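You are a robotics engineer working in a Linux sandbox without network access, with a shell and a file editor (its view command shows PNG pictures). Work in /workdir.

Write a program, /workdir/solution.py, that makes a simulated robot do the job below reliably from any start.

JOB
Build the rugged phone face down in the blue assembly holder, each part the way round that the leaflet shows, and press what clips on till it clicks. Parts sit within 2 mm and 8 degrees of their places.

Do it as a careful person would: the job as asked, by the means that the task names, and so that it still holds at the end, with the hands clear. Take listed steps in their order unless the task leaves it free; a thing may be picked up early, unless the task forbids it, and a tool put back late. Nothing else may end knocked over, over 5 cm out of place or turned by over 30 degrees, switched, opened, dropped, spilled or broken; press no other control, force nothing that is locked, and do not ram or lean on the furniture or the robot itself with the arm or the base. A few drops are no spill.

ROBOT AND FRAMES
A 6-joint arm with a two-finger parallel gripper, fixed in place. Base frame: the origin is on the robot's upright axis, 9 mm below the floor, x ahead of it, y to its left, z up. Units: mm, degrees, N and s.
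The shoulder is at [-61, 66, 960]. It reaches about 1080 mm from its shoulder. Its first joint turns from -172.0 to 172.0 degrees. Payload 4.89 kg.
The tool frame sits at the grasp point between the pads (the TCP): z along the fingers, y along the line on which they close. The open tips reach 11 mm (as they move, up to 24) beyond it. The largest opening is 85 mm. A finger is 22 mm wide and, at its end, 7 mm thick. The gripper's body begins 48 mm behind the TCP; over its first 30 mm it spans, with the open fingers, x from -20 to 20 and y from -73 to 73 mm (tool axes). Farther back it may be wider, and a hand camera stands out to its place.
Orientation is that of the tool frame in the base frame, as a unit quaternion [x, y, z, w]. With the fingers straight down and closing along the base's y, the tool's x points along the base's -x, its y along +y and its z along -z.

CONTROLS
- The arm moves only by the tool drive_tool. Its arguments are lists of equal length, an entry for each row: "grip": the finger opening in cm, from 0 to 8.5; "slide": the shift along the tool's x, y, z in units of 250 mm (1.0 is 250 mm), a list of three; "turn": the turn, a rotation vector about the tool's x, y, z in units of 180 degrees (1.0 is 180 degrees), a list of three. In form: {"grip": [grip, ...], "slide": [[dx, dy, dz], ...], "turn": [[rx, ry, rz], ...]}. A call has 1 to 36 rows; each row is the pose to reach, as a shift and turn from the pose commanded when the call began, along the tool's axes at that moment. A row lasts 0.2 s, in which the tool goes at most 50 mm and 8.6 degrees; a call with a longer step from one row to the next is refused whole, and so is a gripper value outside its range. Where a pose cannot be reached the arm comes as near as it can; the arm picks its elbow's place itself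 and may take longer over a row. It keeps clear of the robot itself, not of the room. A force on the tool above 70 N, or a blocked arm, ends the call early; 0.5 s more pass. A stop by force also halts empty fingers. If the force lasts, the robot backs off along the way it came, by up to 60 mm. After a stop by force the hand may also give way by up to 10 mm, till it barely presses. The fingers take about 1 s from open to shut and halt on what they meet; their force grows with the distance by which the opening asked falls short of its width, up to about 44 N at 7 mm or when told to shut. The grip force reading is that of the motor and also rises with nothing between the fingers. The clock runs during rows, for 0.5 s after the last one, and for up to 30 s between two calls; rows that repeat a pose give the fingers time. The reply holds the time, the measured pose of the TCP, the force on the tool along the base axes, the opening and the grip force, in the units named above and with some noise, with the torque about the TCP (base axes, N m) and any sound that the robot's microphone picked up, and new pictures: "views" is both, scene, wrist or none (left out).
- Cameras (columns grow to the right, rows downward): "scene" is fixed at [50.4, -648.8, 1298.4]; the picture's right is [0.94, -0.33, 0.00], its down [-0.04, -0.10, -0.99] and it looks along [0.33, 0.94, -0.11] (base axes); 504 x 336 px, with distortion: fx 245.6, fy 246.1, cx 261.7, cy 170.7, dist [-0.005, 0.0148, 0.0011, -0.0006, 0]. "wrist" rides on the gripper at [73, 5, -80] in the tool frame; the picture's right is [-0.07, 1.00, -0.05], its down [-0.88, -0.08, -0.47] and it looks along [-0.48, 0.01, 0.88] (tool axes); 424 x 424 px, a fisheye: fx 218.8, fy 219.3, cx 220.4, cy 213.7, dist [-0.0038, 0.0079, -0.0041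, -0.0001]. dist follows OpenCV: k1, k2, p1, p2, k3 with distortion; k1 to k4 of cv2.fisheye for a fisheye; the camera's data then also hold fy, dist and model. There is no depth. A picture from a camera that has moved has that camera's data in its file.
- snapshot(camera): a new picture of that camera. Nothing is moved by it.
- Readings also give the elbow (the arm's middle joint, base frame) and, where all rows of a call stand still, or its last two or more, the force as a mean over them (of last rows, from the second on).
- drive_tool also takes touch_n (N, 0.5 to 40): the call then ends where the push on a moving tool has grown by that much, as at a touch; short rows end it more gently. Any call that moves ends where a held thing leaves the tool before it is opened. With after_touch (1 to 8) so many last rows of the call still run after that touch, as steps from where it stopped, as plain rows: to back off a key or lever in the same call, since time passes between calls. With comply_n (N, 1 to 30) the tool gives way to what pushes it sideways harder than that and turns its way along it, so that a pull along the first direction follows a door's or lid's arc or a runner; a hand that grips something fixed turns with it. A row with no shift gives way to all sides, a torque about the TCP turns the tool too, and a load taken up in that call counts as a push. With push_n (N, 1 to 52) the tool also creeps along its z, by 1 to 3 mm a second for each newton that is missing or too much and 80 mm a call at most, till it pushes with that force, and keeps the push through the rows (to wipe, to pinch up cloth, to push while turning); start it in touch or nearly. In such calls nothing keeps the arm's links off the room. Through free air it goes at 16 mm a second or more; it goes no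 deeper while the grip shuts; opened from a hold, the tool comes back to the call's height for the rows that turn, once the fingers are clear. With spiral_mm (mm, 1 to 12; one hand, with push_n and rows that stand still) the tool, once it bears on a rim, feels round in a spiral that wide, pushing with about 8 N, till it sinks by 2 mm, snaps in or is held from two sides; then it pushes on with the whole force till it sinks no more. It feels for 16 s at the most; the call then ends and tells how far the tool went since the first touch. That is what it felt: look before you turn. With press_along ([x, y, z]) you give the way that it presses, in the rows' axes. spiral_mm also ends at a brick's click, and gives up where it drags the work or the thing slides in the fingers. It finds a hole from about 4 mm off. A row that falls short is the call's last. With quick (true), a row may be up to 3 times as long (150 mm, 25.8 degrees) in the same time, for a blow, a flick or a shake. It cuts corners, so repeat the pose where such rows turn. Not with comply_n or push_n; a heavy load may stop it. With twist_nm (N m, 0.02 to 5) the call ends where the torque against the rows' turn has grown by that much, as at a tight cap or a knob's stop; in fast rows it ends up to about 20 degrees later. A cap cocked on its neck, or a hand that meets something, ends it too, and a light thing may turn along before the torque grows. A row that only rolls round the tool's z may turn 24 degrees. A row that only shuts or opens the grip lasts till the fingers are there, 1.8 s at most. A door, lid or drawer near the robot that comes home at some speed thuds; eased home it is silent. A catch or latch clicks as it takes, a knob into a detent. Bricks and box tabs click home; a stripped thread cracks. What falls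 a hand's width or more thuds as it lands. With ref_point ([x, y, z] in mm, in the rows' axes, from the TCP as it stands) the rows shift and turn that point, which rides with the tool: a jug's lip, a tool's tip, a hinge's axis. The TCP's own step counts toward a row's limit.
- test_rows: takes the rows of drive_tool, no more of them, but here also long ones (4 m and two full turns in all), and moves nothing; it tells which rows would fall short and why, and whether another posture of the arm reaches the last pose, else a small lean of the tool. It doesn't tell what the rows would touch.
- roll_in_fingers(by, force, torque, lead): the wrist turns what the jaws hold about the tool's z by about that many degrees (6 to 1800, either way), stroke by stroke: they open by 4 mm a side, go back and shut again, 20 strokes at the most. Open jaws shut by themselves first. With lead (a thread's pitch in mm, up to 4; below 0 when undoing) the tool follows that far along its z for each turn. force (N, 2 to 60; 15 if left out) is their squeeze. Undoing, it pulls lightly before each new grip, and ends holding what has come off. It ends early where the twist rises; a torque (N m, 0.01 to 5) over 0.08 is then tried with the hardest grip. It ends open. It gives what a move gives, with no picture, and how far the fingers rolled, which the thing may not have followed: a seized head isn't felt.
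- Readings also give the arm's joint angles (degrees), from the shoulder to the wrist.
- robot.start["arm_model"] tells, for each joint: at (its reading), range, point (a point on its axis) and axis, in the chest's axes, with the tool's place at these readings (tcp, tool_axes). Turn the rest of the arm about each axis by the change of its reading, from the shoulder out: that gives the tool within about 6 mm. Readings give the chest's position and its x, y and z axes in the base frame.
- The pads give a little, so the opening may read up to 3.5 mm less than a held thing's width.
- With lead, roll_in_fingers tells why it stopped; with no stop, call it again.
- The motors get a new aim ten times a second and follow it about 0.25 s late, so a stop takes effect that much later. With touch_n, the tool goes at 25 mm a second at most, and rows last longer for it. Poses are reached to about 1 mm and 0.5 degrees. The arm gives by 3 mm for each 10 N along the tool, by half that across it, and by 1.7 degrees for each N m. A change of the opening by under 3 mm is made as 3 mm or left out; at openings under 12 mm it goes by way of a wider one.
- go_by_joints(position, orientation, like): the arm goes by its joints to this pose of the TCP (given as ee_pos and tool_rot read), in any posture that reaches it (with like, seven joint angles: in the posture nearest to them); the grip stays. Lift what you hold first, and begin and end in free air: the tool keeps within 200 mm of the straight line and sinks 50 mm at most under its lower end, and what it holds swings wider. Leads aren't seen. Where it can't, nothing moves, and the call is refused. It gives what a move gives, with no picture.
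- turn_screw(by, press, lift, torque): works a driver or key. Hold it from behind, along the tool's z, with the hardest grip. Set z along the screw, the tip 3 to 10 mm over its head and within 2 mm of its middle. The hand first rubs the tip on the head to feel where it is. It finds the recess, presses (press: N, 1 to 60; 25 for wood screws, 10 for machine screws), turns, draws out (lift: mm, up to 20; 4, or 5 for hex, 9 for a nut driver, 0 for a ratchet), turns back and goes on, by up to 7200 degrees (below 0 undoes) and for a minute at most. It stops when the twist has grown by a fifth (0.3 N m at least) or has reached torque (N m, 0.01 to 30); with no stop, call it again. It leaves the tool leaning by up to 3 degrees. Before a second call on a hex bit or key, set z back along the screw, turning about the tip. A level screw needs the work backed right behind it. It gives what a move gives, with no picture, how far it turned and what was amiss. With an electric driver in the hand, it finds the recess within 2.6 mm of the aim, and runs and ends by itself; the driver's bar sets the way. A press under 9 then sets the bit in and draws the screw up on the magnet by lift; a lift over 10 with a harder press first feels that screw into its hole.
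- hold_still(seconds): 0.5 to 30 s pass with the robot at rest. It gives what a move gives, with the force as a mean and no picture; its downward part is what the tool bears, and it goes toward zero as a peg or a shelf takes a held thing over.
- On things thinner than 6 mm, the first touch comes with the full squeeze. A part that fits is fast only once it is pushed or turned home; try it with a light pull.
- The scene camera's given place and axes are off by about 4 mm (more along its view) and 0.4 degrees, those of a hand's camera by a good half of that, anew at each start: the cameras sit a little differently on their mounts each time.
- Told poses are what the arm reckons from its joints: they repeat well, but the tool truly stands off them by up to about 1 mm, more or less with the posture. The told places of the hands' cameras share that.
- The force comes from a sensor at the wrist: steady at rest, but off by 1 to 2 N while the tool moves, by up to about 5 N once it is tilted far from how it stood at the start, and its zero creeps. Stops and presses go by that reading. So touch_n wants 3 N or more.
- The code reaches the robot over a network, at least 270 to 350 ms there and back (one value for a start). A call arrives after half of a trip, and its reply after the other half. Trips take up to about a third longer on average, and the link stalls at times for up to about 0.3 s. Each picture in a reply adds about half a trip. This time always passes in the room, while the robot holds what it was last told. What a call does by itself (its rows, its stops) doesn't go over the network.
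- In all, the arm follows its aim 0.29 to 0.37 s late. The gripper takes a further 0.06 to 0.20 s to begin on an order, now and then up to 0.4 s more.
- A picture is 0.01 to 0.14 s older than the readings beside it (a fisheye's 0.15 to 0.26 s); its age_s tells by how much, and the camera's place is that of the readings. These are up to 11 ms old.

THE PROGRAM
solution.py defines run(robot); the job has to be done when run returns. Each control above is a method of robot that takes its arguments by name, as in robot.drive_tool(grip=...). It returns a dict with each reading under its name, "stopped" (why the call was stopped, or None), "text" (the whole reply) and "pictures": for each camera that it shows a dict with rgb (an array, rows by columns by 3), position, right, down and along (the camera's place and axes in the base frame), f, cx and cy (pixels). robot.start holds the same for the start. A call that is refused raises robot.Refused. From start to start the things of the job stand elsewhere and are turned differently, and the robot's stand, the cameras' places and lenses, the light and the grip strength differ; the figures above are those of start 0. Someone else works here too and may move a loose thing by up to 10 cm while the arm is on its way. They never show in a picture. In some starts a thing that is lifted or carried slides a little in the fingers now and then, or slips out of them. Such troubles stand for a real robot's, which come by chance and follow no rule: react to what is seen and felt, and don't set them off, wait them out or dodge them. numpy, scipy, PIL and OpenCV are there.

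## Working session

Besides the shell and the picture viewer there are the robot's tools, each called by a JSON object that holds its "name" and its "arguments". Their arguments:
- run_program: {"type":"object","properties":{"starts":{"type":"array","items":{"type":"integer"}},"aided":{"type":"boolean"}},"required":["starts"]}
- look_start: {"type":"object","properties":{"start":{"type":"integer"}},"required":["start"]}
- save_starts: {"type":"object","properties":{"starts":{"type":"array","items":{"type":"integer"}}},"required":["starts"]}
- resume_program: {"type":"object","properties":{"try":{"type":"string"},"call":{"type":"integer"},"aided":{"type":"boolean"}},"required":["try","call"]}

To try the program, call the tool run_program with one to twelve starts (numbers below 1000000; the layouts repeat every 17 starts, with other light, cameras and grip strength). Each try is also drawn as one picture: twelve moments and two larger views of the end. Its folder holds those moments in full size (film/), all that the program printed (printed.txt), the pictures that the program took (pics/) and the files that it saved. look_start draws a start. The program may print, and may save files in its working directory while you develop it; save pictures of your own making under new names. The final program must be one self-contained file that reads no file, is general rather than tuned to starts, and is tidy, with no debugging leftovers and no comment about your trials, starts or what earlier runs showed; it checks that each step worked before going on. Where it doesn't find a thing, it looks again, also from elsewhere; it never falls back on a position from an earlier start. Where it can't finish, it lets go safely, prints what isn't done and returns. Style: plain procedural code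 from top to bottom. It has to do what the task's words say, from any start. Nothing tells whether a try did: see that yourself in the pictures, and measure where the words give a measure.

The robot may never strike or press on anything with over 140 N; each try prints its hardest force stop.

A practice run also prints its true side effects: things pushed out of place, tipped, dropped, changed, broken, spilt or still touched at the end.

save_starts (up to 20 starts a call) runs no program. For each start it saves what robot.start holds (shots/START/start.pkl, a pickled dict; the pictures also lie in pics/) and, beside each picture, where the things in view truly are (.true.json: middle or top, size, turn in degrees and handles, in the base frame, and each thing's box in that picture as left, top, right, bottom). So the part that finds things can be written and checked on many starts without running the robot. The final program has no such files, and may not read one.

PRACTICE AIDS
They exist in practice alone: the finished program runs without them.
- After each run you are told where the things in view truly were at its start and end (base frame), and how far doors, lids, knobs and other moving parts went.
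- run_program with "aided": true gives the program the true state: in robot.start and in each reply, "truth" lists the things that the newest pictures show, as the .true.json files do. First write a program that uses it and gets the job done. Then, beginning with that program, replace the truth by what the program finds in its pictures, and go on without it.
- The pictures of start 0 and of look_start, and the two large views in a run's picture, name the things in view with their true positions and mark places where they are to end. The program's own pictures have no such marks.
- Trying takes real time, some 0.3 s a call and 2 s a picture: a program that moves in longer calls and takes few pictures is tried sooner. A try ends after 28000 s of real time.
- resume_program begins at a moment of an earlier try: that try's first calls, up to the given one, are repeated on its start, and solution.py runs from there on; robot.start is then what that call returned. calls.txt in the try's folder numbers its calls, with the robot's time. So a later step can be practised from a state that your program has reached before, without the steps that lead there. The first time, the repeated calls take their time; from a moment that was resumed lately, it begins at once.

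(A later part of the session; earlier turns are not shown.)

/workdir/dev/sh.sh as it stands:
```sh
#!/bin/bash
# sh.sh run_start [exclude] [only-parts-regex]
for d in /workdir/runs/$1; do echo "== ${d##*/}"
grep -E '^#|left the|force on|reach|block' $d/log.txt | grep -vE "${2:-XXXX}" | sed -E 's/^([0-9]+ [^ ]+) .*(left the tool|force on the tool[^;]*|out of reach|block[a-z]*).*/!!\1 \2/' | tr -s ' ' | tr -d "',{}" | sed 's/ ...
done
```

{"name": "run_program", "arguments": {"starts": [232,233,234,235,236,237,238,239], "aided": true}}

```text
start 232: the program ran to its end; ended at 3471 s after 1435 calls; force stops 0; side effects: none; picture: runs/049_start232/film.png
truly, at the start (base frame, mm): touch screen module middle [624.0, 725.0, 745.0], turned -92.0 degrees; ringer speaker middle [700.0, 113.0, 746.0], turned -92.0 degrees; rugged phone battery middle [751.0, 640.0, 746.0], turned -92.0 degrees; metal mid frame middle [622.0, 643.0, 745.0], turned -92.0 degrees; copper shield can middle [749.0, 167.0, 745.0], turned -70.0 degrees; orange back shell middle [620.0, 561.0, 748.0], turned -92.0 degrees; black lens guard middle [653.0, 193.0, 745.0], turned -92.0 degrees
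truly, at the end (base frame, mm): metal mid frame middle [697.0, 380.0, 746.0], turned -91.0 degrees; orange back shell middle [697.0, 380.0, 753.0], turned -91.0 degrees; black lens guard middle [734.0, 387.0, 758.0], turned -91.0 degrees; black rubber bumper middle [749.0, 361.0, 759.0], turned 68.0 degrees; black rubber bumper middle [621.0, 642.0, 747.0], turned -145.0 degrees; black rubber bumper middle [644.0, 362.0, 759.0], turned -87.0 degrees; black rubber bumper middle [750.0, 399.0, 759.0], turned 106.0 degrees; leaflet middle [943.0, 421.0, 874.0], turned -94.0 degrees; module board middle [678.0, 192.0, 737.0], turned -92.0 degrees; phone parts board middle [674.0, 642.0, 740.0], turned -92.0 degrees; square microscope column middle [615.0, -31.0, 758.0], turned -91.0 degrees
The phone is built.

start 233: the program ran to its end; ended at 3503 s after 1450 calls; force stops 0; side effects: none; picture: runs/049_start233/film.png
truly, at the start (base frame, mm): touch screen module middle [623.0, 615.0, 752.0], turned -85.0 degrees; logic board middle [755.0, 629.0, 751.0], turned -88.0 degrees; ringer speaker middle [734.0, 73.0, 753.0], turned 122.0 degrees; rugged phone battery middle [765.0, 540.0, 753.0], turned -85.0 degrees; metal mid frame middle [630.0, 530.0, 752.0], turned -85.0 degrees; orange link strip middle [771.0, 457.0, 752.0], turned -85.0 degrees; orange back shell middle [650.0, 437.0, 755.0], turned -87.0 degrees; black lens guard middle [650.0, 121.0, 752.0], turned -68.0 degrees; phone parts board middle [684.0, 534.0, 747.0], turned -85.0 degrees; module board middle [676.0, 131.0, 743.0], turned -68.0 degrees
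truly, at the end (base frame, mm): 
The phone is built.

start 234: the program ran to its end; ended at 2681 s after 1195 calls; force stops 0; side effects: none; picture: runs/049_start234/film.png
truly, at the start (base frame, mm): touch screen module middle [604.0, 673.0, 753.0], turned -71.0 degrees; logic board middle [723.0, 712.0, 753.0], turned -88.0 degrees; rugged phone battery middle [752.0, 638.0, 754.0], turned -71.0 degrees; metal mid frame middle [630.0, 596.0, 754.0], turned -71.0 degrees; orange back shell middle [657.0, 519.0, 756.0], turned -71.0 degrees
truly, at the end (base frame, mm): orange back shell middle [759.0, 394.0, 762.0], turned -84.0 degrees; black lens guard middle [796.0, 405.0, 767.0], turned 96.0 degrees; black rubber bumper middle [814.0, 381.0, 767.0], turned -96.0 degrees; black rubber bumper middle [810.0, 418.0, 767.0], turned -105.0 degrees; black rubber bumper middle [705.0, 407.0, 767.0], turned -138.0 degrees; black rubber bumper middle [709.0, 370.0, 767.0], turned 106.0 degrees; leaflet middle [1037.0, 296.0, 870.0], turned -99.0 degrees; module board middle [751.0, 161.0, 746.0], turned -80.0 degrees; phone parts board middle [679.0, 613.0, 749.0], turned -71.0 degrees; square microscope column middle [729.0, -27.0, 766.0], turned -84.0 degrees
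The phone is built.

start 235: the program ran to its end; ended at 2004 s after 914 calls; force stops 0; side effects: none; picture: runs/049_start235/film.png
truly, at the start (base frame, mm): touch screen module middle [524.0, 653.0, 755.0], turned -90.0 degrees; logic board middle [652.0, 656.0, 755.0], turned -87.0 degrees; ringer speaker middle [590.0, 103.0, 757.0], turned 93.0 degrees; rugged phone battery middle [651.0, 573.0, 756.0], turned -90.0 degrees; metal mid frame middle [524.0, 572.0, 756.0], turned -90.0 degrees; copper shield can middle [640.0, 147.0, 757.0], turned -91.0 degrees; orange link strip middle [652.0, 494.0, 756.0], turned -90.0 degrees; orange back shell middle [525.0, 492.0, 758.0], turned -90.0 degrees; black lens guard middle [535.0, 172.0, 757.0], turned -91.0 degrees
truly, at the end (base frame, mm): touch screen module middle [602.0, 381.0, 752.0], turned -85.0 degrees; metal mid frame middle [602.0, 381.0, 757.0], turned -84.0 degrees; orange back shell middle [602.0, 381.0, 764.0], turned -84.0 degrees; black lens guard middle [637.0, 391.0, 769.0], turned -84.0 degrees; black rubber bumper middle [552.0, 358.0, 769.0], turned 93.0 degrees; black rubber bumper middle [655.0, 368.0, 769.0], turned -85.0 degrees; black rubber bumper middle [651.0, 405.0, 769.0], turned -86.0 degrees; black rubber bumper middle [548.0, 395.0, 769.0], turned 100.0 degrees; leaflet middle [870.0, 482.0, 876.0], turned -82.0 degrees; phone parts board middle [575.0, 572.0, 750.0], turned -90.0 degrees; module board middle [562.0, 171.0, 748.0], turned -92.0 degrees; square microscope column middle [570.0, -43.0, 766.0], turned -85.0 degrees
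The phone is built.

start 236: the program ran to its end; ended at 2456 s after 1032 calls; force stops 0; side effects: none; picture: runs/049_start236/film.png
truly, at the start (base frame, mm): touch screen module middle [556.0, 650.0, 762.0], turned -66.0 degrees; rugged phone battery middle [707.0, 629.0, 763.0], turned -66.0 degrees; metal mid frame middle [590.0, 576.0, 763.0], turned -66.0 degrees; orange link strip middle [740.0, 557.0, 763.0], turned -66.0 degrees; orange back shell middle [624.0, 502.0, 765.0], turned -66.0 degrees; black lens guard middle [702.0, 152.0, 763.0], turned -83.0 degrees; phone parts board middle [637.0, 597.0, 757.0], turned -66.0 degrees
truly, at the end (base frame, mm): orange back shell middle [687.0, 347.0, 771.0], turned -85.0 degrees; black lens guard middle [723.0, 356.0, 776.0], turned 95.0 degrees; black rubber bumper middle [741.0, 332.0, 776.0], turned -80.0 degrees; black rubber bumper middle [738.0, 370.0, 776.0], turned -74.0 degrees; black rubber bumper middle [636.0, 324.0, 776.0], turned -78.0 degrees; black rubber bumper middle [633.0, 361.0, 776.0], turned 114.0 degrees; leaflet middle [945.0, 416.0, 871.0], turned -89.0 degrees; module board middle [727.0, 155.0, 754.0], turned -83.0 degrees; phone parts board middle [637.0, 597.0, 757.0], turned -66.0 degrees; square microscope column middle [644.0, -72.0, 775.0], turned -86.0 degrees
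The phone is built.

start 237: the program ran to its end; ended at 2103 s after 941 calls; force stops 1, the hardest at 93 N; side effects: none; picture: runs/049_start237/film.png
truly, at the start (base frame, mm): touch screen module middle [539.0, 732.0, 763.0], turned -85.0 degrees; logic board middle [667.0, 736.0, 762.0], turned 97.0 degrees; rugged phone battery middle [675.0, 651.0, 764.0], turned -87.0 degrees; metal mid frame middle [544.0, 645.0, 763.0], turned -87.0 degrees; orange back shell middle [548.0, 561.0, 766.0], turned -87.0 degrees
truly, at the end (base frame, mm): orange back shell middle [679.0, 413.0, 771.0], turned -89.0 degrees; black lens guard middle [716.0, 420.0, 777.0], turned 91.0 degrees; black rubber bumper middle [625.0, 430.0, 777.0], turned 109.0 degrees; black rubber bumper middle [626.0, 392.0, 777.0], turned 110.0 degrees; black rubber bumper middle [732.0, 433.0, 777.0], turned 110.0 degrees; black rubber bumper middle [733.0, 395.0, 777.0], turned 110.0 degrees; leaflet middle [973.0, 361.0, 889.0], turned -88.0 degrees; module board middle [681.0, 186.0, 755.0], turned -71.0 degrees; phone parts board middle [597.0, 647.0, 758.0], turned -87.0 degrees; square microscope column middle [620.0, -7.0, 774.0], turned -88.0 degrees
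The phone is built.

start 238: the program ran to its end; ended at 2657 s after 1129 calls; force stops 0; side effects: none; picture: runs/049_start238/film.png
truly, at the start (base frame, mm): touch screen module middle [572.0, 721.0, 764.0], turned -89.0 degrees; logic board middle [712.0, 726.0, 763.0], turned -69.0 degrees; ringer speaker middle [691.0, 108.0, 765.0], turned 88.0 degrees; green port board middle [647.0, 253.0, 765.0], turned 106.0 degrees; rugged phone battery middle [710.0, 636.0, 765.0], turned -89.0 degrees; metal mid frame middle [573.0, 634.0, 764.0], turned -89.0 degrees; copper shield can middle [745.0, 157.0, 764.0], turned -90.0 degrees; orange link strip middle [711.0, 551.0, 764.0], turned -89.0 degrees; orange back shell middle [574.0, 547.0, 767.0], turned -89.0 degrees; black lens guard middle [645.0, 182.0, 764.0], turned -90.0 degrees; module board middle [670.0, 182.0, 755.0], turned -90.0 degrees
truly, at the end (base frame, mm): touch screen module middle [674.0, 379.0, 761.0], turned -87.0 degrees; logic board middle [574.0, 634.0, 768.0], turned -89.0 degrees; red selfie camera middle [729.0, 398.0, 769.0], turned -86.0 degrees; ear speaker middle [730.0, 383.0, 769.0], turned -86.0 degrees; ringer speaker middle [624.0, 362.0, 769.0], turned -86.0 degrees; green port board middle [623.0, 387.0, 769.0], turned -87.0 degrees; rugged phone battery middle [710.0, 636.0, 765.0], turned -89.0 degrees; metal mid frame middle [674.0, 379.0, 765.0], turned -86.0 degrees; large camera middle [746.0, 257.0, 765.0], turned 88.0 degrees; blue wide camera middle [745.0, 206.0, 765.0], turned -90.0 degrees; copper shield can middle [745.0, 157.0, 764.0], turned -90.0 degrees; white card reader middle [748.0, 108.0, 764.0], turned 62.0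 degrees; orange link strip middle [711.0, 551.0, 764.0], turned -89.0 degrees; orange back shell middle [574.0, 547.0, 767.0], turned -89.0 degrees; black lens guard middle [645.0, 182.0, 764.0], turned -90.0 degrees; black rubber bumper middle [594.0, 253.0, 764.0], turned -85.0 degrees
Not built in: logic, large, wide, reader, shield, battery, link, shell, guard, bumper, bumper, bumper, bumper

start 239: the program ran to its end; ended at 2849 s after 1206 calls; force stops 0; side effects: none; picture: runs/049_start239/film.png
truly, at the start (base frame, mm): touch screen module middle [614.0, 736.0, 752.0], turned -78.0 degrees; green port board middle [716.0, 307.0, 754.0], turned -82.0 degrees; rugged phone battery middle [763.0, 679.0, 753.0], turned -78.0 degrees; metal mid frame middle [631.0, 652.0, 753.0], turned -78.0 degrees; orange back shell middle [648.0, 569.0, 755.0], turned -78.0 degrees
truly, at the end (base frame, mm): touch screen module middle [732.0, 450.0, 749.0], turned -85.0 degrees; logic board middle [652.0, 654.0, 756.0], turned 102.0 degrees; red selfie camera middle [785.0, 470.0, 757.0], turned -85.0 degrees; ear speaker middle [786.0, 455.0, 757.0], turned -85.0 degrees; ringer speaker middle [683.0, 432.0, 757.0], turned -85.0 degrees; green port board middle [681.0, 456.0, 757.0], turned -85.0 degrees; rugged phone battery middle [764.0, 680.0, 753.0], turned -79.0 degrees; metal mid frame middle [732.0, 450.0, 754.0], turned -85.0 degrees; large camera middle [838.0, 167.0, 754.0], turned -93.0 degrees; blue wide camera middle [821.0, 269.0, 754.0], turned 82.0 degrees; copper shield can middle [833.0, 215.0, 754.0], turned 87.0 degrees; white card reader middle [813.0, 326.0, 754.0], turned 180.0 degrees; orange link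 strip middle [779.0, 597.0, 753.0], turned -79.0 degrees; orange back shell middle [648.0, 571.0, 755.0], turned -79.0 degrees; black lens guard middle [728.0, 228.0, 754.0], turned -82.0 degrees; black rubber bumper middle [666.0, 302.0, 754.0], turned -83.0 degrees
Not built in: logic, large, wide, reader, shield, battery, link, shell, guard, bumper, bumper, bumper, bumper
```

```bash
cd /workdir; ls; ls runs 2>/dev/null | tail -20; cat dev/dr.sh; wc src/*.py
```

```text
dev
pics
runs
shots
solution.py
src
start0
046_start221
046_start222
046_start223
047_start221
048_start224
048_start225
048_start226
048_start227
048_start228
048_start229
048_start230
048_start231
049_start232
049_start233
049_start234
049_start235
049_start236
049_start237
049_start238
049_start239
#!/bin/bash
# drop / anomaly report
/workdir/dev/sh.sh "$1" '^# fit|cands|spot|picked|plan|placed|touch|click[0-9N]' '==|SLID|LOST|PICKFAIL|NOCLICK|NOTFLAT|!!|TRACK|NOTFOUND|GAVEUP|CRASH|REJECT' | sed -E 's/ wall [0-9]+ cpu [0-9]+//; s/ \(the readings.*stop\)//; s/force on the tool passed its limit at//; s/ l0//g; s/STATE //; s/ place.carry.travel left the tool; @[0-9]+ LOST/ drop/; s/ put_aside.carry.travel left the tool/ dropA/; s/rescue /R/g; s/ at / /g; s/; sz ([tse])0?/ \1/g; s/sz U0?/U/g' | grep -v '^END$' | cut -c1-${2:-600}
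  124  1458  8534 src/a_head.py
  392  2514 18481 src/b_vision.py
  136   842  6275 src/c_arm.py
  712  4663 33980 src/d_job.py
   11    60  8760 src/x_tmp.py
  117  1071  8102 src/z_hook.py
 1492 10608 84132 total
```

```bash
cd /workdir; dev/dr.sh '049*' 1100
```

```text
== 049_start232
!!107 drop; U.33; U.84; @139 TRACK frame(-12 54 -0) t20/19 err1; Rs270 0 0 c0.16; @143 PICKFAIL; U.00; U.92; @173 TRACK frame(50 98 -10) t0/0 err1; Rs270 0 0 c0.13; @182 ASIDE; U.88; @192 TRACK frame(-75 263 3) t0/0 err1; frame 222
board(-.19 .30 0 y0.2); !!530 drop; U.12 s.25 t.23; @550 CH 1.00(50 -173 -5); U.79 s.00 t.82; @560 TRACK top(51 -172 -2) t25/44 err2; Rs0 -5 0 c0.02; @564 PICKFAIL; U.79 s.45 t.83; @574 TRACK top(50 -172 -2) t25/44 err2; Rs0 8 0 c0.05; @583 ASIDE; U.94 s.26 t.90; @593 TRACK shield(-75 262 2) t0/0 err0; shield 620
@632 ASIDE; !!641 drop; U.00; U.80; @673 TRACK battery(-48 130 -6) t9/10 err1; Rs0 17 0 c0.05; @682 ASIDE; U.85; @692 TRACK battery(-74 262 2) t1/0 err1; battery 721
board(-.27 .08 0 y0.2); !!732 drop; U.07; sz d0.00; U.88; sz d0.75; @764 TRACK link(17 72 -11) t6/3 err2; Rs270 1 39 c0.14; @769 DRAG; U.86; sz d0.74; @779 TRACK link(25 81 -11) t6/3 err1; Rs270 1 39 c0.05; @789 ASIDE; U.86; sz d0.73; @799 TRACK link(-74 263 2) t9/4 err1; link(1.01 .28 0 y1.4); link(.20 .34 0 y0.6); link 836
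!!861 drop; U.00; U.91; @893 TRACK shell(-40 95 -9) t0/0 err0; Rs270 0 0 c0.08; @903 ASIDE; U.89; @913 TRACK shell(-75 263 -4) t0/0 err0; shell 936
!!990 drop; U.85 s.91; @1002 TRACK side(-84 -144 -7) t0/90 err4; Rs0 -8 0 c0.02; @1011 ASIDE; U.87 s.87; @1021 TRACK bumper(-74 263 2) t0/90 err3; @1030 PICKFAIL; U.86 s.86; @1040 TRACK bumper(-74 263 2) t0/90 err2; @1050 PICKFAIL; U.85 s.86; @1060 TRACK side(-74 263 -1) t0/90 err4; Rs270 -0 -5 c0.06; @1069 ASIDE; U.86 s.86; @1079 TRACK side(-74 263 -1) t0/90 err4; Rs180 0 0 c0.07; @1084 DRAG; U.83 s.85; @1094 TRACK side(-69 264 -1) t0/90 err4; Rs180 0 0 c0.09; @1103 ASIDE; U.85 s.87; @1113 TRACK side(-74 263 -1) t0/90 err4; Rs0 8 0 c0.09; @1122 ASIDE; U.86 s.88; @1132 TRACK side(-74 263 -1) t0/90 err3; Rs90 -0 -8 c0.11; @1141 ASIDE; U.87 s.87; @1151 TRACK bumper(-74 263 2) t0/90 err2; @1160 PICKFAIL; U.87 s.86; @1170 TRACK bumper(-73 264 3) t0/90 err2; @1180 PICKFAIL; U.86 s.86; @1190 TRACK bumper(-73 264 2) t0/90 err2; @1200 PICKFAIL; GAVEUP; bumper 1200
!!1217 drop; U.00 s.22; @1237 CH .81(-56 -37 4); U.94 s.00; @1247 TRACK bumper(-56 -37 -1) t0/0 err1; Rs180 -8 0 c0.05; @1258 ASIDE; U.80 s.80; @1268 TRACK side(-75 263 -0) t0/90 err3; @1274 PICKFAIL; @1275 TIP; U.81 s.84; @1285 TRACK side(-74 263 -0) t0/90 err3; @1291 PICKFAIL; @1292 TIP; U.83 s.84; @1302 TRACK side(-74 262 -0) t0/90 err3; @1308 PICKFAIL; @1309 TIP; U.75 s.75; @1319 TRACK bumper(-75 261 2) t0/90 err2; SLID true [-.4 -1.3 .1] y0 tilt 178; RUB 1.2; RUB 2.2; bumper 1367
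== 049_start233
!!203 drop; U.96 s.21 t.53; @215 TRACK motor(-46 -116 2) t0/0 err2; Rs180 0 0 c0.01; @225 ASIDE; U.99 s.17 t.57; @235 TRACK motor(-90 199 3) t0/0 err1; motor 257
!!276 drop; U.96 s.24 t.19; @288 TRACK port(-101 -137 2) t0/0 err1; Rs270 0 0 c0.01; @297 ASIDE; U.97 s.27 t.23; @307 TRACK port(-91 199 3) t0/0 err1; port 331
!!349 drop; U.36 s.23 t.15; @369 CH 1.00(-33 -70 -5) .54(24 -250 -5); U.63 s.00 t.69; @379 TRACK top(-33 -70 -7) t0/160 err1; Rs90 0 8 c0.07; @384 DRAG; U.62 s.00 t.64; @394 TRACK top(-34 -68 -6) t0/162 err1; Rs90 0 8 c0.10; @398 PICKFAIL; U.60 s.00 t.63; @408 TRACK top(-34 -69 -6) t0/162 err1; Rs180 8 -0 c0.24; @413 DRAG; U.46 s.00 t.50; @423 TRACK top(-35 -67 -4) t0/163 err3; Rs0 5 0 c0.20; @430 PICKFAIL; U.52 s.00 t.52; @440 TRACK ringer(-34 -66 -6) t0/163 err2; Rs0 8 0 c0.34; @445 DRAG; U.49 s.00 t.63; @455 TRACK top(-34 -66 -6) t0/157 err1; Rs270 -0 -3 c0.38; @460 DRAG; U.51 s.00 t.53; @470 TRACK top(-34 -66 -6) t0/163 err1; Rs0 8 0 c0.34; @476 PICKFAIL; U.51 s.00 t.52; @486 TRACK top(-38 -64 -8) t0/180 err3; Rs270 -0 -3 c0.43; @491 DRAG; U.29 s.00 t.37; @509 CH 1.00(-52 -71 -8) .54(24 -250 -5); U.37 s.00 t.53; @519 TRACK top(-51 -75 -10) t0/180 err3; Rs90 -0 -8 c0.11; @523 PICKFAIL; U.47 s.00 t.54; @533 TRACK top(-50 -75 -8) t18/180 err3; Rs90 -0 -3 c0.13; @539 PICKFAIL; U.39 s.00 t.56; @549 TRACK top(-49 -74 -9) t0/180 err3; Rs0 8 0 c0.20; @553 PICKFAIL; U.44 s.00 t.52; @563 T
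board(.09 0 0 y0.4); !!715 drop; U.30 s.12 t.23; @735 CH .98(17 -45 1); U.87 s.00 t.56; @745 TRACK? large(18 -46 0); Rs0 3 0 c0.04; @755 ASIDE; U.87 s.10 t.06; @765 TRACK large(-90 199 2) t0/0 err1; large 791
!!910 drop; U.00; U.81; @942 TRACK battery(28 153 -3) t1/0 err1; Rs0 0 0 c0.03; @952 ASIDE; U.81; @962 TRACK? battery(-91 199 3); battery 985
board(-.15 .30 0 y-.3); !!1000 drop; U.77; sz d0.67; @1012 TRACK link(56 108 -2) t39/42 err2; Rs270 2 41 c0.47; @1017 DRAG; U.83; sz d0.67; @1027 TRACK link(60 107 -6) t7/3 err3; Rs270 2 41 c0.12; @1031 PICKFAIL; U.83; sz d0.67; @1041 TRACK link(60 107 -5) t2/3 err2; Rs270 2 27 c0.14; @1046 DRAG; U.82; sz d0.66; @1056 TRACK link(60 108 -6) t2/3 err2; Rs270 2 25 c0.15; @1060 PICKFAIL; U.83; sz d0.66; @1070 TRACK link(60 108 -5) t4/3 err2; Rs270 2 41 c0.24; @1075 DRAG; U.68; sz d0.86; @1085 TRACK down(61 103 -5) t10/180 err1; Rs90 2 -41 c0.10; @1089 PICKFAIL; U.70; sz d0.86; @1099 TRACK down(61 103 -4) t2/180 err1; Rs90 2 -30 c0.14; @1108 ASIDE; U.56; sz d0.70; @1118 TRACK FALSE link upside down(-90 198 2); GAVEUP; link 1118
NOTFLAT; U.00 s.00 t.00; @1152 CH 1.00(-28 -14 13) 1.00(-25 9 -8) 1.00(38 -12 13); U.00 s.00 t.00; U.00 s.00 t.00; U.00 s.00 t.00; @1200 CH 1.00(-52 -75 -8) .63(49 -200 -8) .63(24 -252 -8); U.48 s.00 t.55; @1210 TRACK FALSE ringer on its top(-49 -74 -8); GAVEUP; shell 1235
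!!1393 drop; U.86 s.67; @1405 TRACK bumper(-133 -206 2) t0/0 err1; Rs180 0 0 c0.01; @1415 ASIDE; U.80 s.59; @1425 TRACK bumper(-90 199 3) t0/0 err1; bumper 1449
== 049_start234
!!178 drop; U.34 s.21 t.29; @198 CH .89(37 16 7); U.57 s.68 t.92; @208 TRACK top(36 16 8) t0/180 err1; Rs90 0 3 c0.01; @219 ASIDE; U.75 s.73 t.93; @229 TRACK top(-128 203 3) t0/180 err0; @239 TIP; U.57 s.85 t.58; @249 TRACK side(-127 199 3) t0/90 err1; @259 TIP; U.87 s.12 t.15; @269 TRACK selfie(-128 202 3) t0/0 err0; selfie 294
!!311 drop; U.13 s.16 t.32; @331 CH .89(52 -22 10); U.81 s.37 t.47; @341 TRACK motor(52 -22 8) t0/0 err1; Rs180 0 0 c0.00; @350 ASIDE; U.98 s.23 t.20; @360 TRACK motor(-128 201 3) t0/0 err0; motor 380
board(.17 .37 0 y0.4); !!579 drop; U.03 s.25 t.00 e.29; @599 CH .82(64 -188 -8); U.89 s.21 t.64 e.44; @609 TRACK reader(62 -189 1) t37/36 err0; Rs0 0 0 c0.02; !!613 retrieve/pick left the tool; @615 PICKFAIL; U.88 s.39 t.63 e.49; @625 TRACK reader(64 -190 1) t42/40 err1; Rs0 -8 0 c0.13; @630 DRAG; U.90 s.20 t.66 e.46; @640 TRACK reader(64 -190 1) t39/38 err1; Rs0 -8 0 c0.12; @644 PICKFAIL; U.90 s.22 t.64 e.45; @654 TRACK reader(64 -190 0) t39/38 err1; Rs0 8 0 c0.13; @667 ASIDE; U1.01 s.00 t.83 e.43; @677 TRACK reader(-129 202 3) t0/0 err1; reader 700
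!!839 drop; U.09; U.87; @871 TRACK shell(-56 72 -2) t4/4 err0; Rs270 0 0 c0.02; @880 ASIDE; U.89; @890 TRACK shell(-129 202 -4) t0/0 err1; shell 915
!!966 drop; U.32 s.23; @986 CH .90(-67 -152 -2); U.95 s.76; @996 TRACK bumper(-67 -152 -4) t0/0 err1; Rs180 -8 0 c0.05; @1006 ASIDE; U.94 s.75; @1016 TRACK bumper(-129 202 2) t0/0 err1; bumper 1039
!!1088 drop; U.00 s.25; @1108 CH .87(-11 -86 -8); U.97 s.00; @1118 TRACK bumper(-10 -86 -11) t0/0 err2; Rs180 0 0 c0.00; @1128 ASIDE; U.95 s.73; @1138 TRACK bumper(-129 202 2) t0/0 err1; bumper 1162
== 049_start235
!!278 drop; U.33 s.24 t.21; @298 CH .99(-40 -50 -2) .64(4 -282 -8); U.78 s.00 t.14; @308 TRACK ringer(-39 -53 -0) t0/0 err1; Rs180 0 0 c0.05; @319 ASIDE; U.91 s.22 t.23; @329 TRACK ringer(-79 191 2) t0/0 err1; ringer 352
board(.02 -.14 0 y0.2); !!400 drop; U.36 s.16 t.00; @420 CH .89(34 -165 -8); U.37 s.50 t.82; @430 TRACK top(32 -166 -3) t0/180 err1; Rs0 0 0 c0.02; @439 ASIDE; U.21 s.45 t.79; @449 TRACK top(-78 190 2) t0/180 err1; @459 TIP; U.18 s.71 t.20; @469 TRACK side(-74 185 3) t0/90 err2; @480 TIP; U.82 s.11 t.11; @490 TRACK large(-78 191 3) t0/0 err1; large 522
== 049_start236
!!108 drop; U.27; U.66; U.57; U.27; U.65; U.58; U.56; @218 TRACK frame(-53 124 5) t26/27 err1; Rs270 -0 -50 c0.51; @228 ASIDE; U.75; @238 TRACK frame(-97 230 2) t0/0 err2; frame 264
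@437 ASIDE; !!450 drop; U.37; U.77; @482 TRACK logic(-10 70 -4) t13/12 err1; Rs0 -19 0 c0.06; @488 PICKFAIL; U.00; U.87; @518 TRACK logic(37 91 -9) t1/0 err1; Rs0 0 0 c0.01; @527 ASIDE; U.74; @537 TRACK logic(-96 229 3) t1/0 err1; logic 561
!!776 drop; U.06; U.84; @808 TRACK shell(-39 96 -6) t5/5 err1; Rs270 0 0 c0.08; @817 ASIDE; U.90; @827 TRACK shell(-97 229 -4) t0/0 err1; shell 862
== 049_start237
!!280 drop; U.39 s.20 t.15; @300 CH .91(35 -258 -8); U.84 s.26 t.17; @310 TRACK ringer(38 -258 -4) t0/0 err1; Rs0 0 0 c0.02; @321 ASIDE; U.86 s.22 t.15; @331 TRACK ringer(-134 232 3) t0/0 err1; ringer 354
!!365 dropA; @367 ASIDE; logic 392
board(-.29 -.21 0 y0.0); !!411 drop; U.33 s.16 t.24; @431 CH .82(47 -102 -2); U.82 s.12 t.22; @441 TRACK large(46 -102 -3) t0/0 err1; Rs0 -5 0 c0.07; @446 DRAG; U.83 s.00 t.22; @456 TRACK large(57 -106 -4) t0/0 err1; Rs90 -0 -3 c0.10; @465 ASIDE; U.89 s.11 t.15; @475 TRACK large(-135 231 3) t0/0 err1; large 503
!!688 drop; U.00; U.82; @720 TRACK shell(-21 22 9) t13/13 err1; Rs270 0 0 c0.09; @730 ASIDE; U.92; @740 TRACK shell(-135 231 -4) t0/0 err1; shell 765
== 049_start238
!!87 drop; U.10; U.87; @119 TRACK screen(-3 10 7) t8/8 err2; Rs270 0 0 c0.02; @128 ASIDE; U.89; @138 TRACK screen(-103 341 3) t0/0 err2; screen 167
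!!212 drop; U.29 s.26 t.23 e.24; @232 CH .96(65 10 4); U.87 s.26 t.24 e.19; @242 TRACK ear(62 10 10) t0/0 err2; Rs90 0 0 c0.00; @252 ASIDE; U.99 s.26 t.43 e.26; @262 TRACK ear(-102 255 3) t0/0 err2; ear 285
!!336 drop; U.01 s.15 t.32; @356 CH .84(58 -87 -8); U.43 s.30 t.00; @366 TRACK motor(58 -83 -6) t33/90 err3; Rs270 0 8 c0.03; @372 PICKFAIL; U.39 s.00 t.00; @390 CH .88(58 -86 -8); U.42 s.35 t.00; @400 TRACK motor(58 -82 -6) t31/90 err3; Rs90 0 8 c0.17; @405 DRAG; U.93 s.70 t.97; @415 TRACK? top(51 -82 -10); Rs270 0 8 c0.03; @425 ASIDE; U.42 s.31 t.23; @443 CH .40(19 -117 -8) .36(21 -25 10) .28(23 31 13); U.40 s.16 t.33; U.35 s.44 t.38; U.33 s.43 t.44; @491 CH .44(27 -228 -8) .42(19 -180 -5) .32(18 -126 -8); U.05 s.14 t.19; U.06 s.00 t.18; U.00 s.09 t.34; @539 CH .43(20 -179 -8) .43(26 -228 -8) .30(17 -125 -8); U.05 s.00 t.22; U.00 s.00 t.00; U.07 s.09 t.34; U.43 s.68 t.47; @597 TRACK FALSE motor on its side(-32 -120 -3); GAVEUP; motor 597
@674 ASIDE; @678 REJECT; U.75; @688 TRACK logic(-102 255 8) t1/0 err2; Rs270 -0 -5 c0.03; !!696 retrieve/put_aside/carry/travel left the tool; @698 ASIDE; U.75; @708 TRACK logic(-94 254 7) t16/16 err1; Rs270 0 0 c0.05; @717 ASIDE; U.75; @727 TRACK logic(-102 255 9) t1/0 err2; Rs0 0 0 c0.03; @736 ASIDE; U.75; @746 TRACK logic(-101 255 8) t1/0 err2; Rs270 -0 -14 c0.10; @755 ASIDE; U.75; @765 TRACK logic(-100 255 8) t0/0 err2; Rs0 20 0 c0.11; @778 ASIDE; U.76; @788 TRACK logic(-101 255 9) t1/0 err2; Rs0 -20 0 c0.13; @793 DRAG; U.76; @803 TRACK logic(-101 241 5) t22/21 err2; @805 REJECT; Rs0 20 0 c0.06; @811 PICKFAIL; U.76; @821 TRACK logic(-100 241 5) t21/21 err2; @823 REJECT; Rs0 -13 0 c0.14; @834 ASIDE; U.75; @844 TRACK logic(-102 254 8) t0/0 err2; Rs0 -20 0 c0.12; @856 ASIDE; U.75; @866 TRACK logic(-101 255 8) t0/0 err2; Rs270 0 5 c0.16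; @871 DRAG; U.76; @881 TRACK logic(-101 266 5) t23/24 err2; @883 REJECT; Rs0 l-6 -20 0 c0.11; @892 ASIDE; U.75; @902 TRACK logic(-101 255 9) t1/0 err2; Rs270 0 5 c0.16; @911 ASIDE; U.75; @921 TRACK logic(-100 255 8) t2/0 err1; Rs-21 -11 4 c0.18; @928 
== 049_start239
!!85 drop; U.11; U.85; @117 TRACK screen(-50 121 13) t0/0 err1; Rs270 0 52 c0.11; @127 ASIDE; U.88; @138 TRACK screen(-118 285 3) t0/0 err1; screen 158
!!274 drop; U.41 s.41 t.85; @286 TRACK top(48 -225 -3) t0/180 err0; Rs270 0 0 c0.01; @295 ASIDE; U.44 s.29 t.89; @305 TRACK top(-101 202 3) t0/180 err1; @316 TIP; U.07 s.47 t.21; @334 CH .67(-26 -34 -2) .63(30 -34 -8) .59(8 -32 -8); U.00 s.00 t.00; U.26 s.40 t.28; U.39 s.21 t.15; @382 CH .47(-177 -150 25) .47(-172 -184 25) .47(-162 -168 25); U.09 s.00 t.00; U.07 s.00 t.00; U.00 s.10 t.10; @430 CH .46(45 -195 -8) .32(60 -291 -8) .29(-17 -148 -8); U.09 s.00 t.00; U.15 s.30 t.20; U.63 s.74 t.00; @460 TRACK FALSE motor on its side(-11 -150 -3); GAVEUP; motor 460
!!543 dropA; @545 ASIDE; @548 REJECT; U.72; @559 TRACK logic(-105 211 7) t27/27 err1; Rs180 l-14 -13 0 c0.08; @572 ASIDE; U.75; @582 TRACK logic(-103 214 6) t25/24 err0; Rs180 l-18 20 -0 c0.12; @591 ASIDE; U.75; @601 TRACK logic(-103 215 6) t24/23 err1; Rs180 l-14 0 0 c0.17; @610 ASIDE; U.76; @620 TRACK logic(-104 217 5) t23/23 err1; @623 REJECT; Rs90 l-6 0 13 c0.21; @629 PICKFAIL; U.79; @639 TRACK logic(-102 215 6) t24/23 err1; Rs187 l-12 -19 -2 c0.19; @651 ASIDE; U.76; @661 TRACK logic(-102 213 6) t25/25 err0; Rs90 l-8 0 0 c0.25; @666 DRAG; U.77; @676 TRACK logic(-103 213 6) t24/24 err0; Rs90 l-8 0 0 c0.23; !!680 retrieve/pick left the tool; @682 PICKFAIL; U.78; @692 TRACK logic(-104 218 5) t22/21 err1; Rs90 l-10 -0 -13 c0.23; !!697 retrieve/pick left the tool; @699 PICKFAIL; U.70; @709 TRACK logic(-102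 212 5) t12/11 err0; @717 PICKFAIL; U.72; @728 TRACK logic(-102 212 5) t13/12 err1; @741 PICKFAIL; U.81; @752 TRACK logic(-102 213 5) t16/15 err1; @762 PICKFAIL; U.79; @773 TRACK logic(-102 214 5) t17/16 err1; @778 REJECT; Rs180 l-4 -13 0 c0.05; @786 ASIDE; U.78; @796 TRACK logic(-10
```

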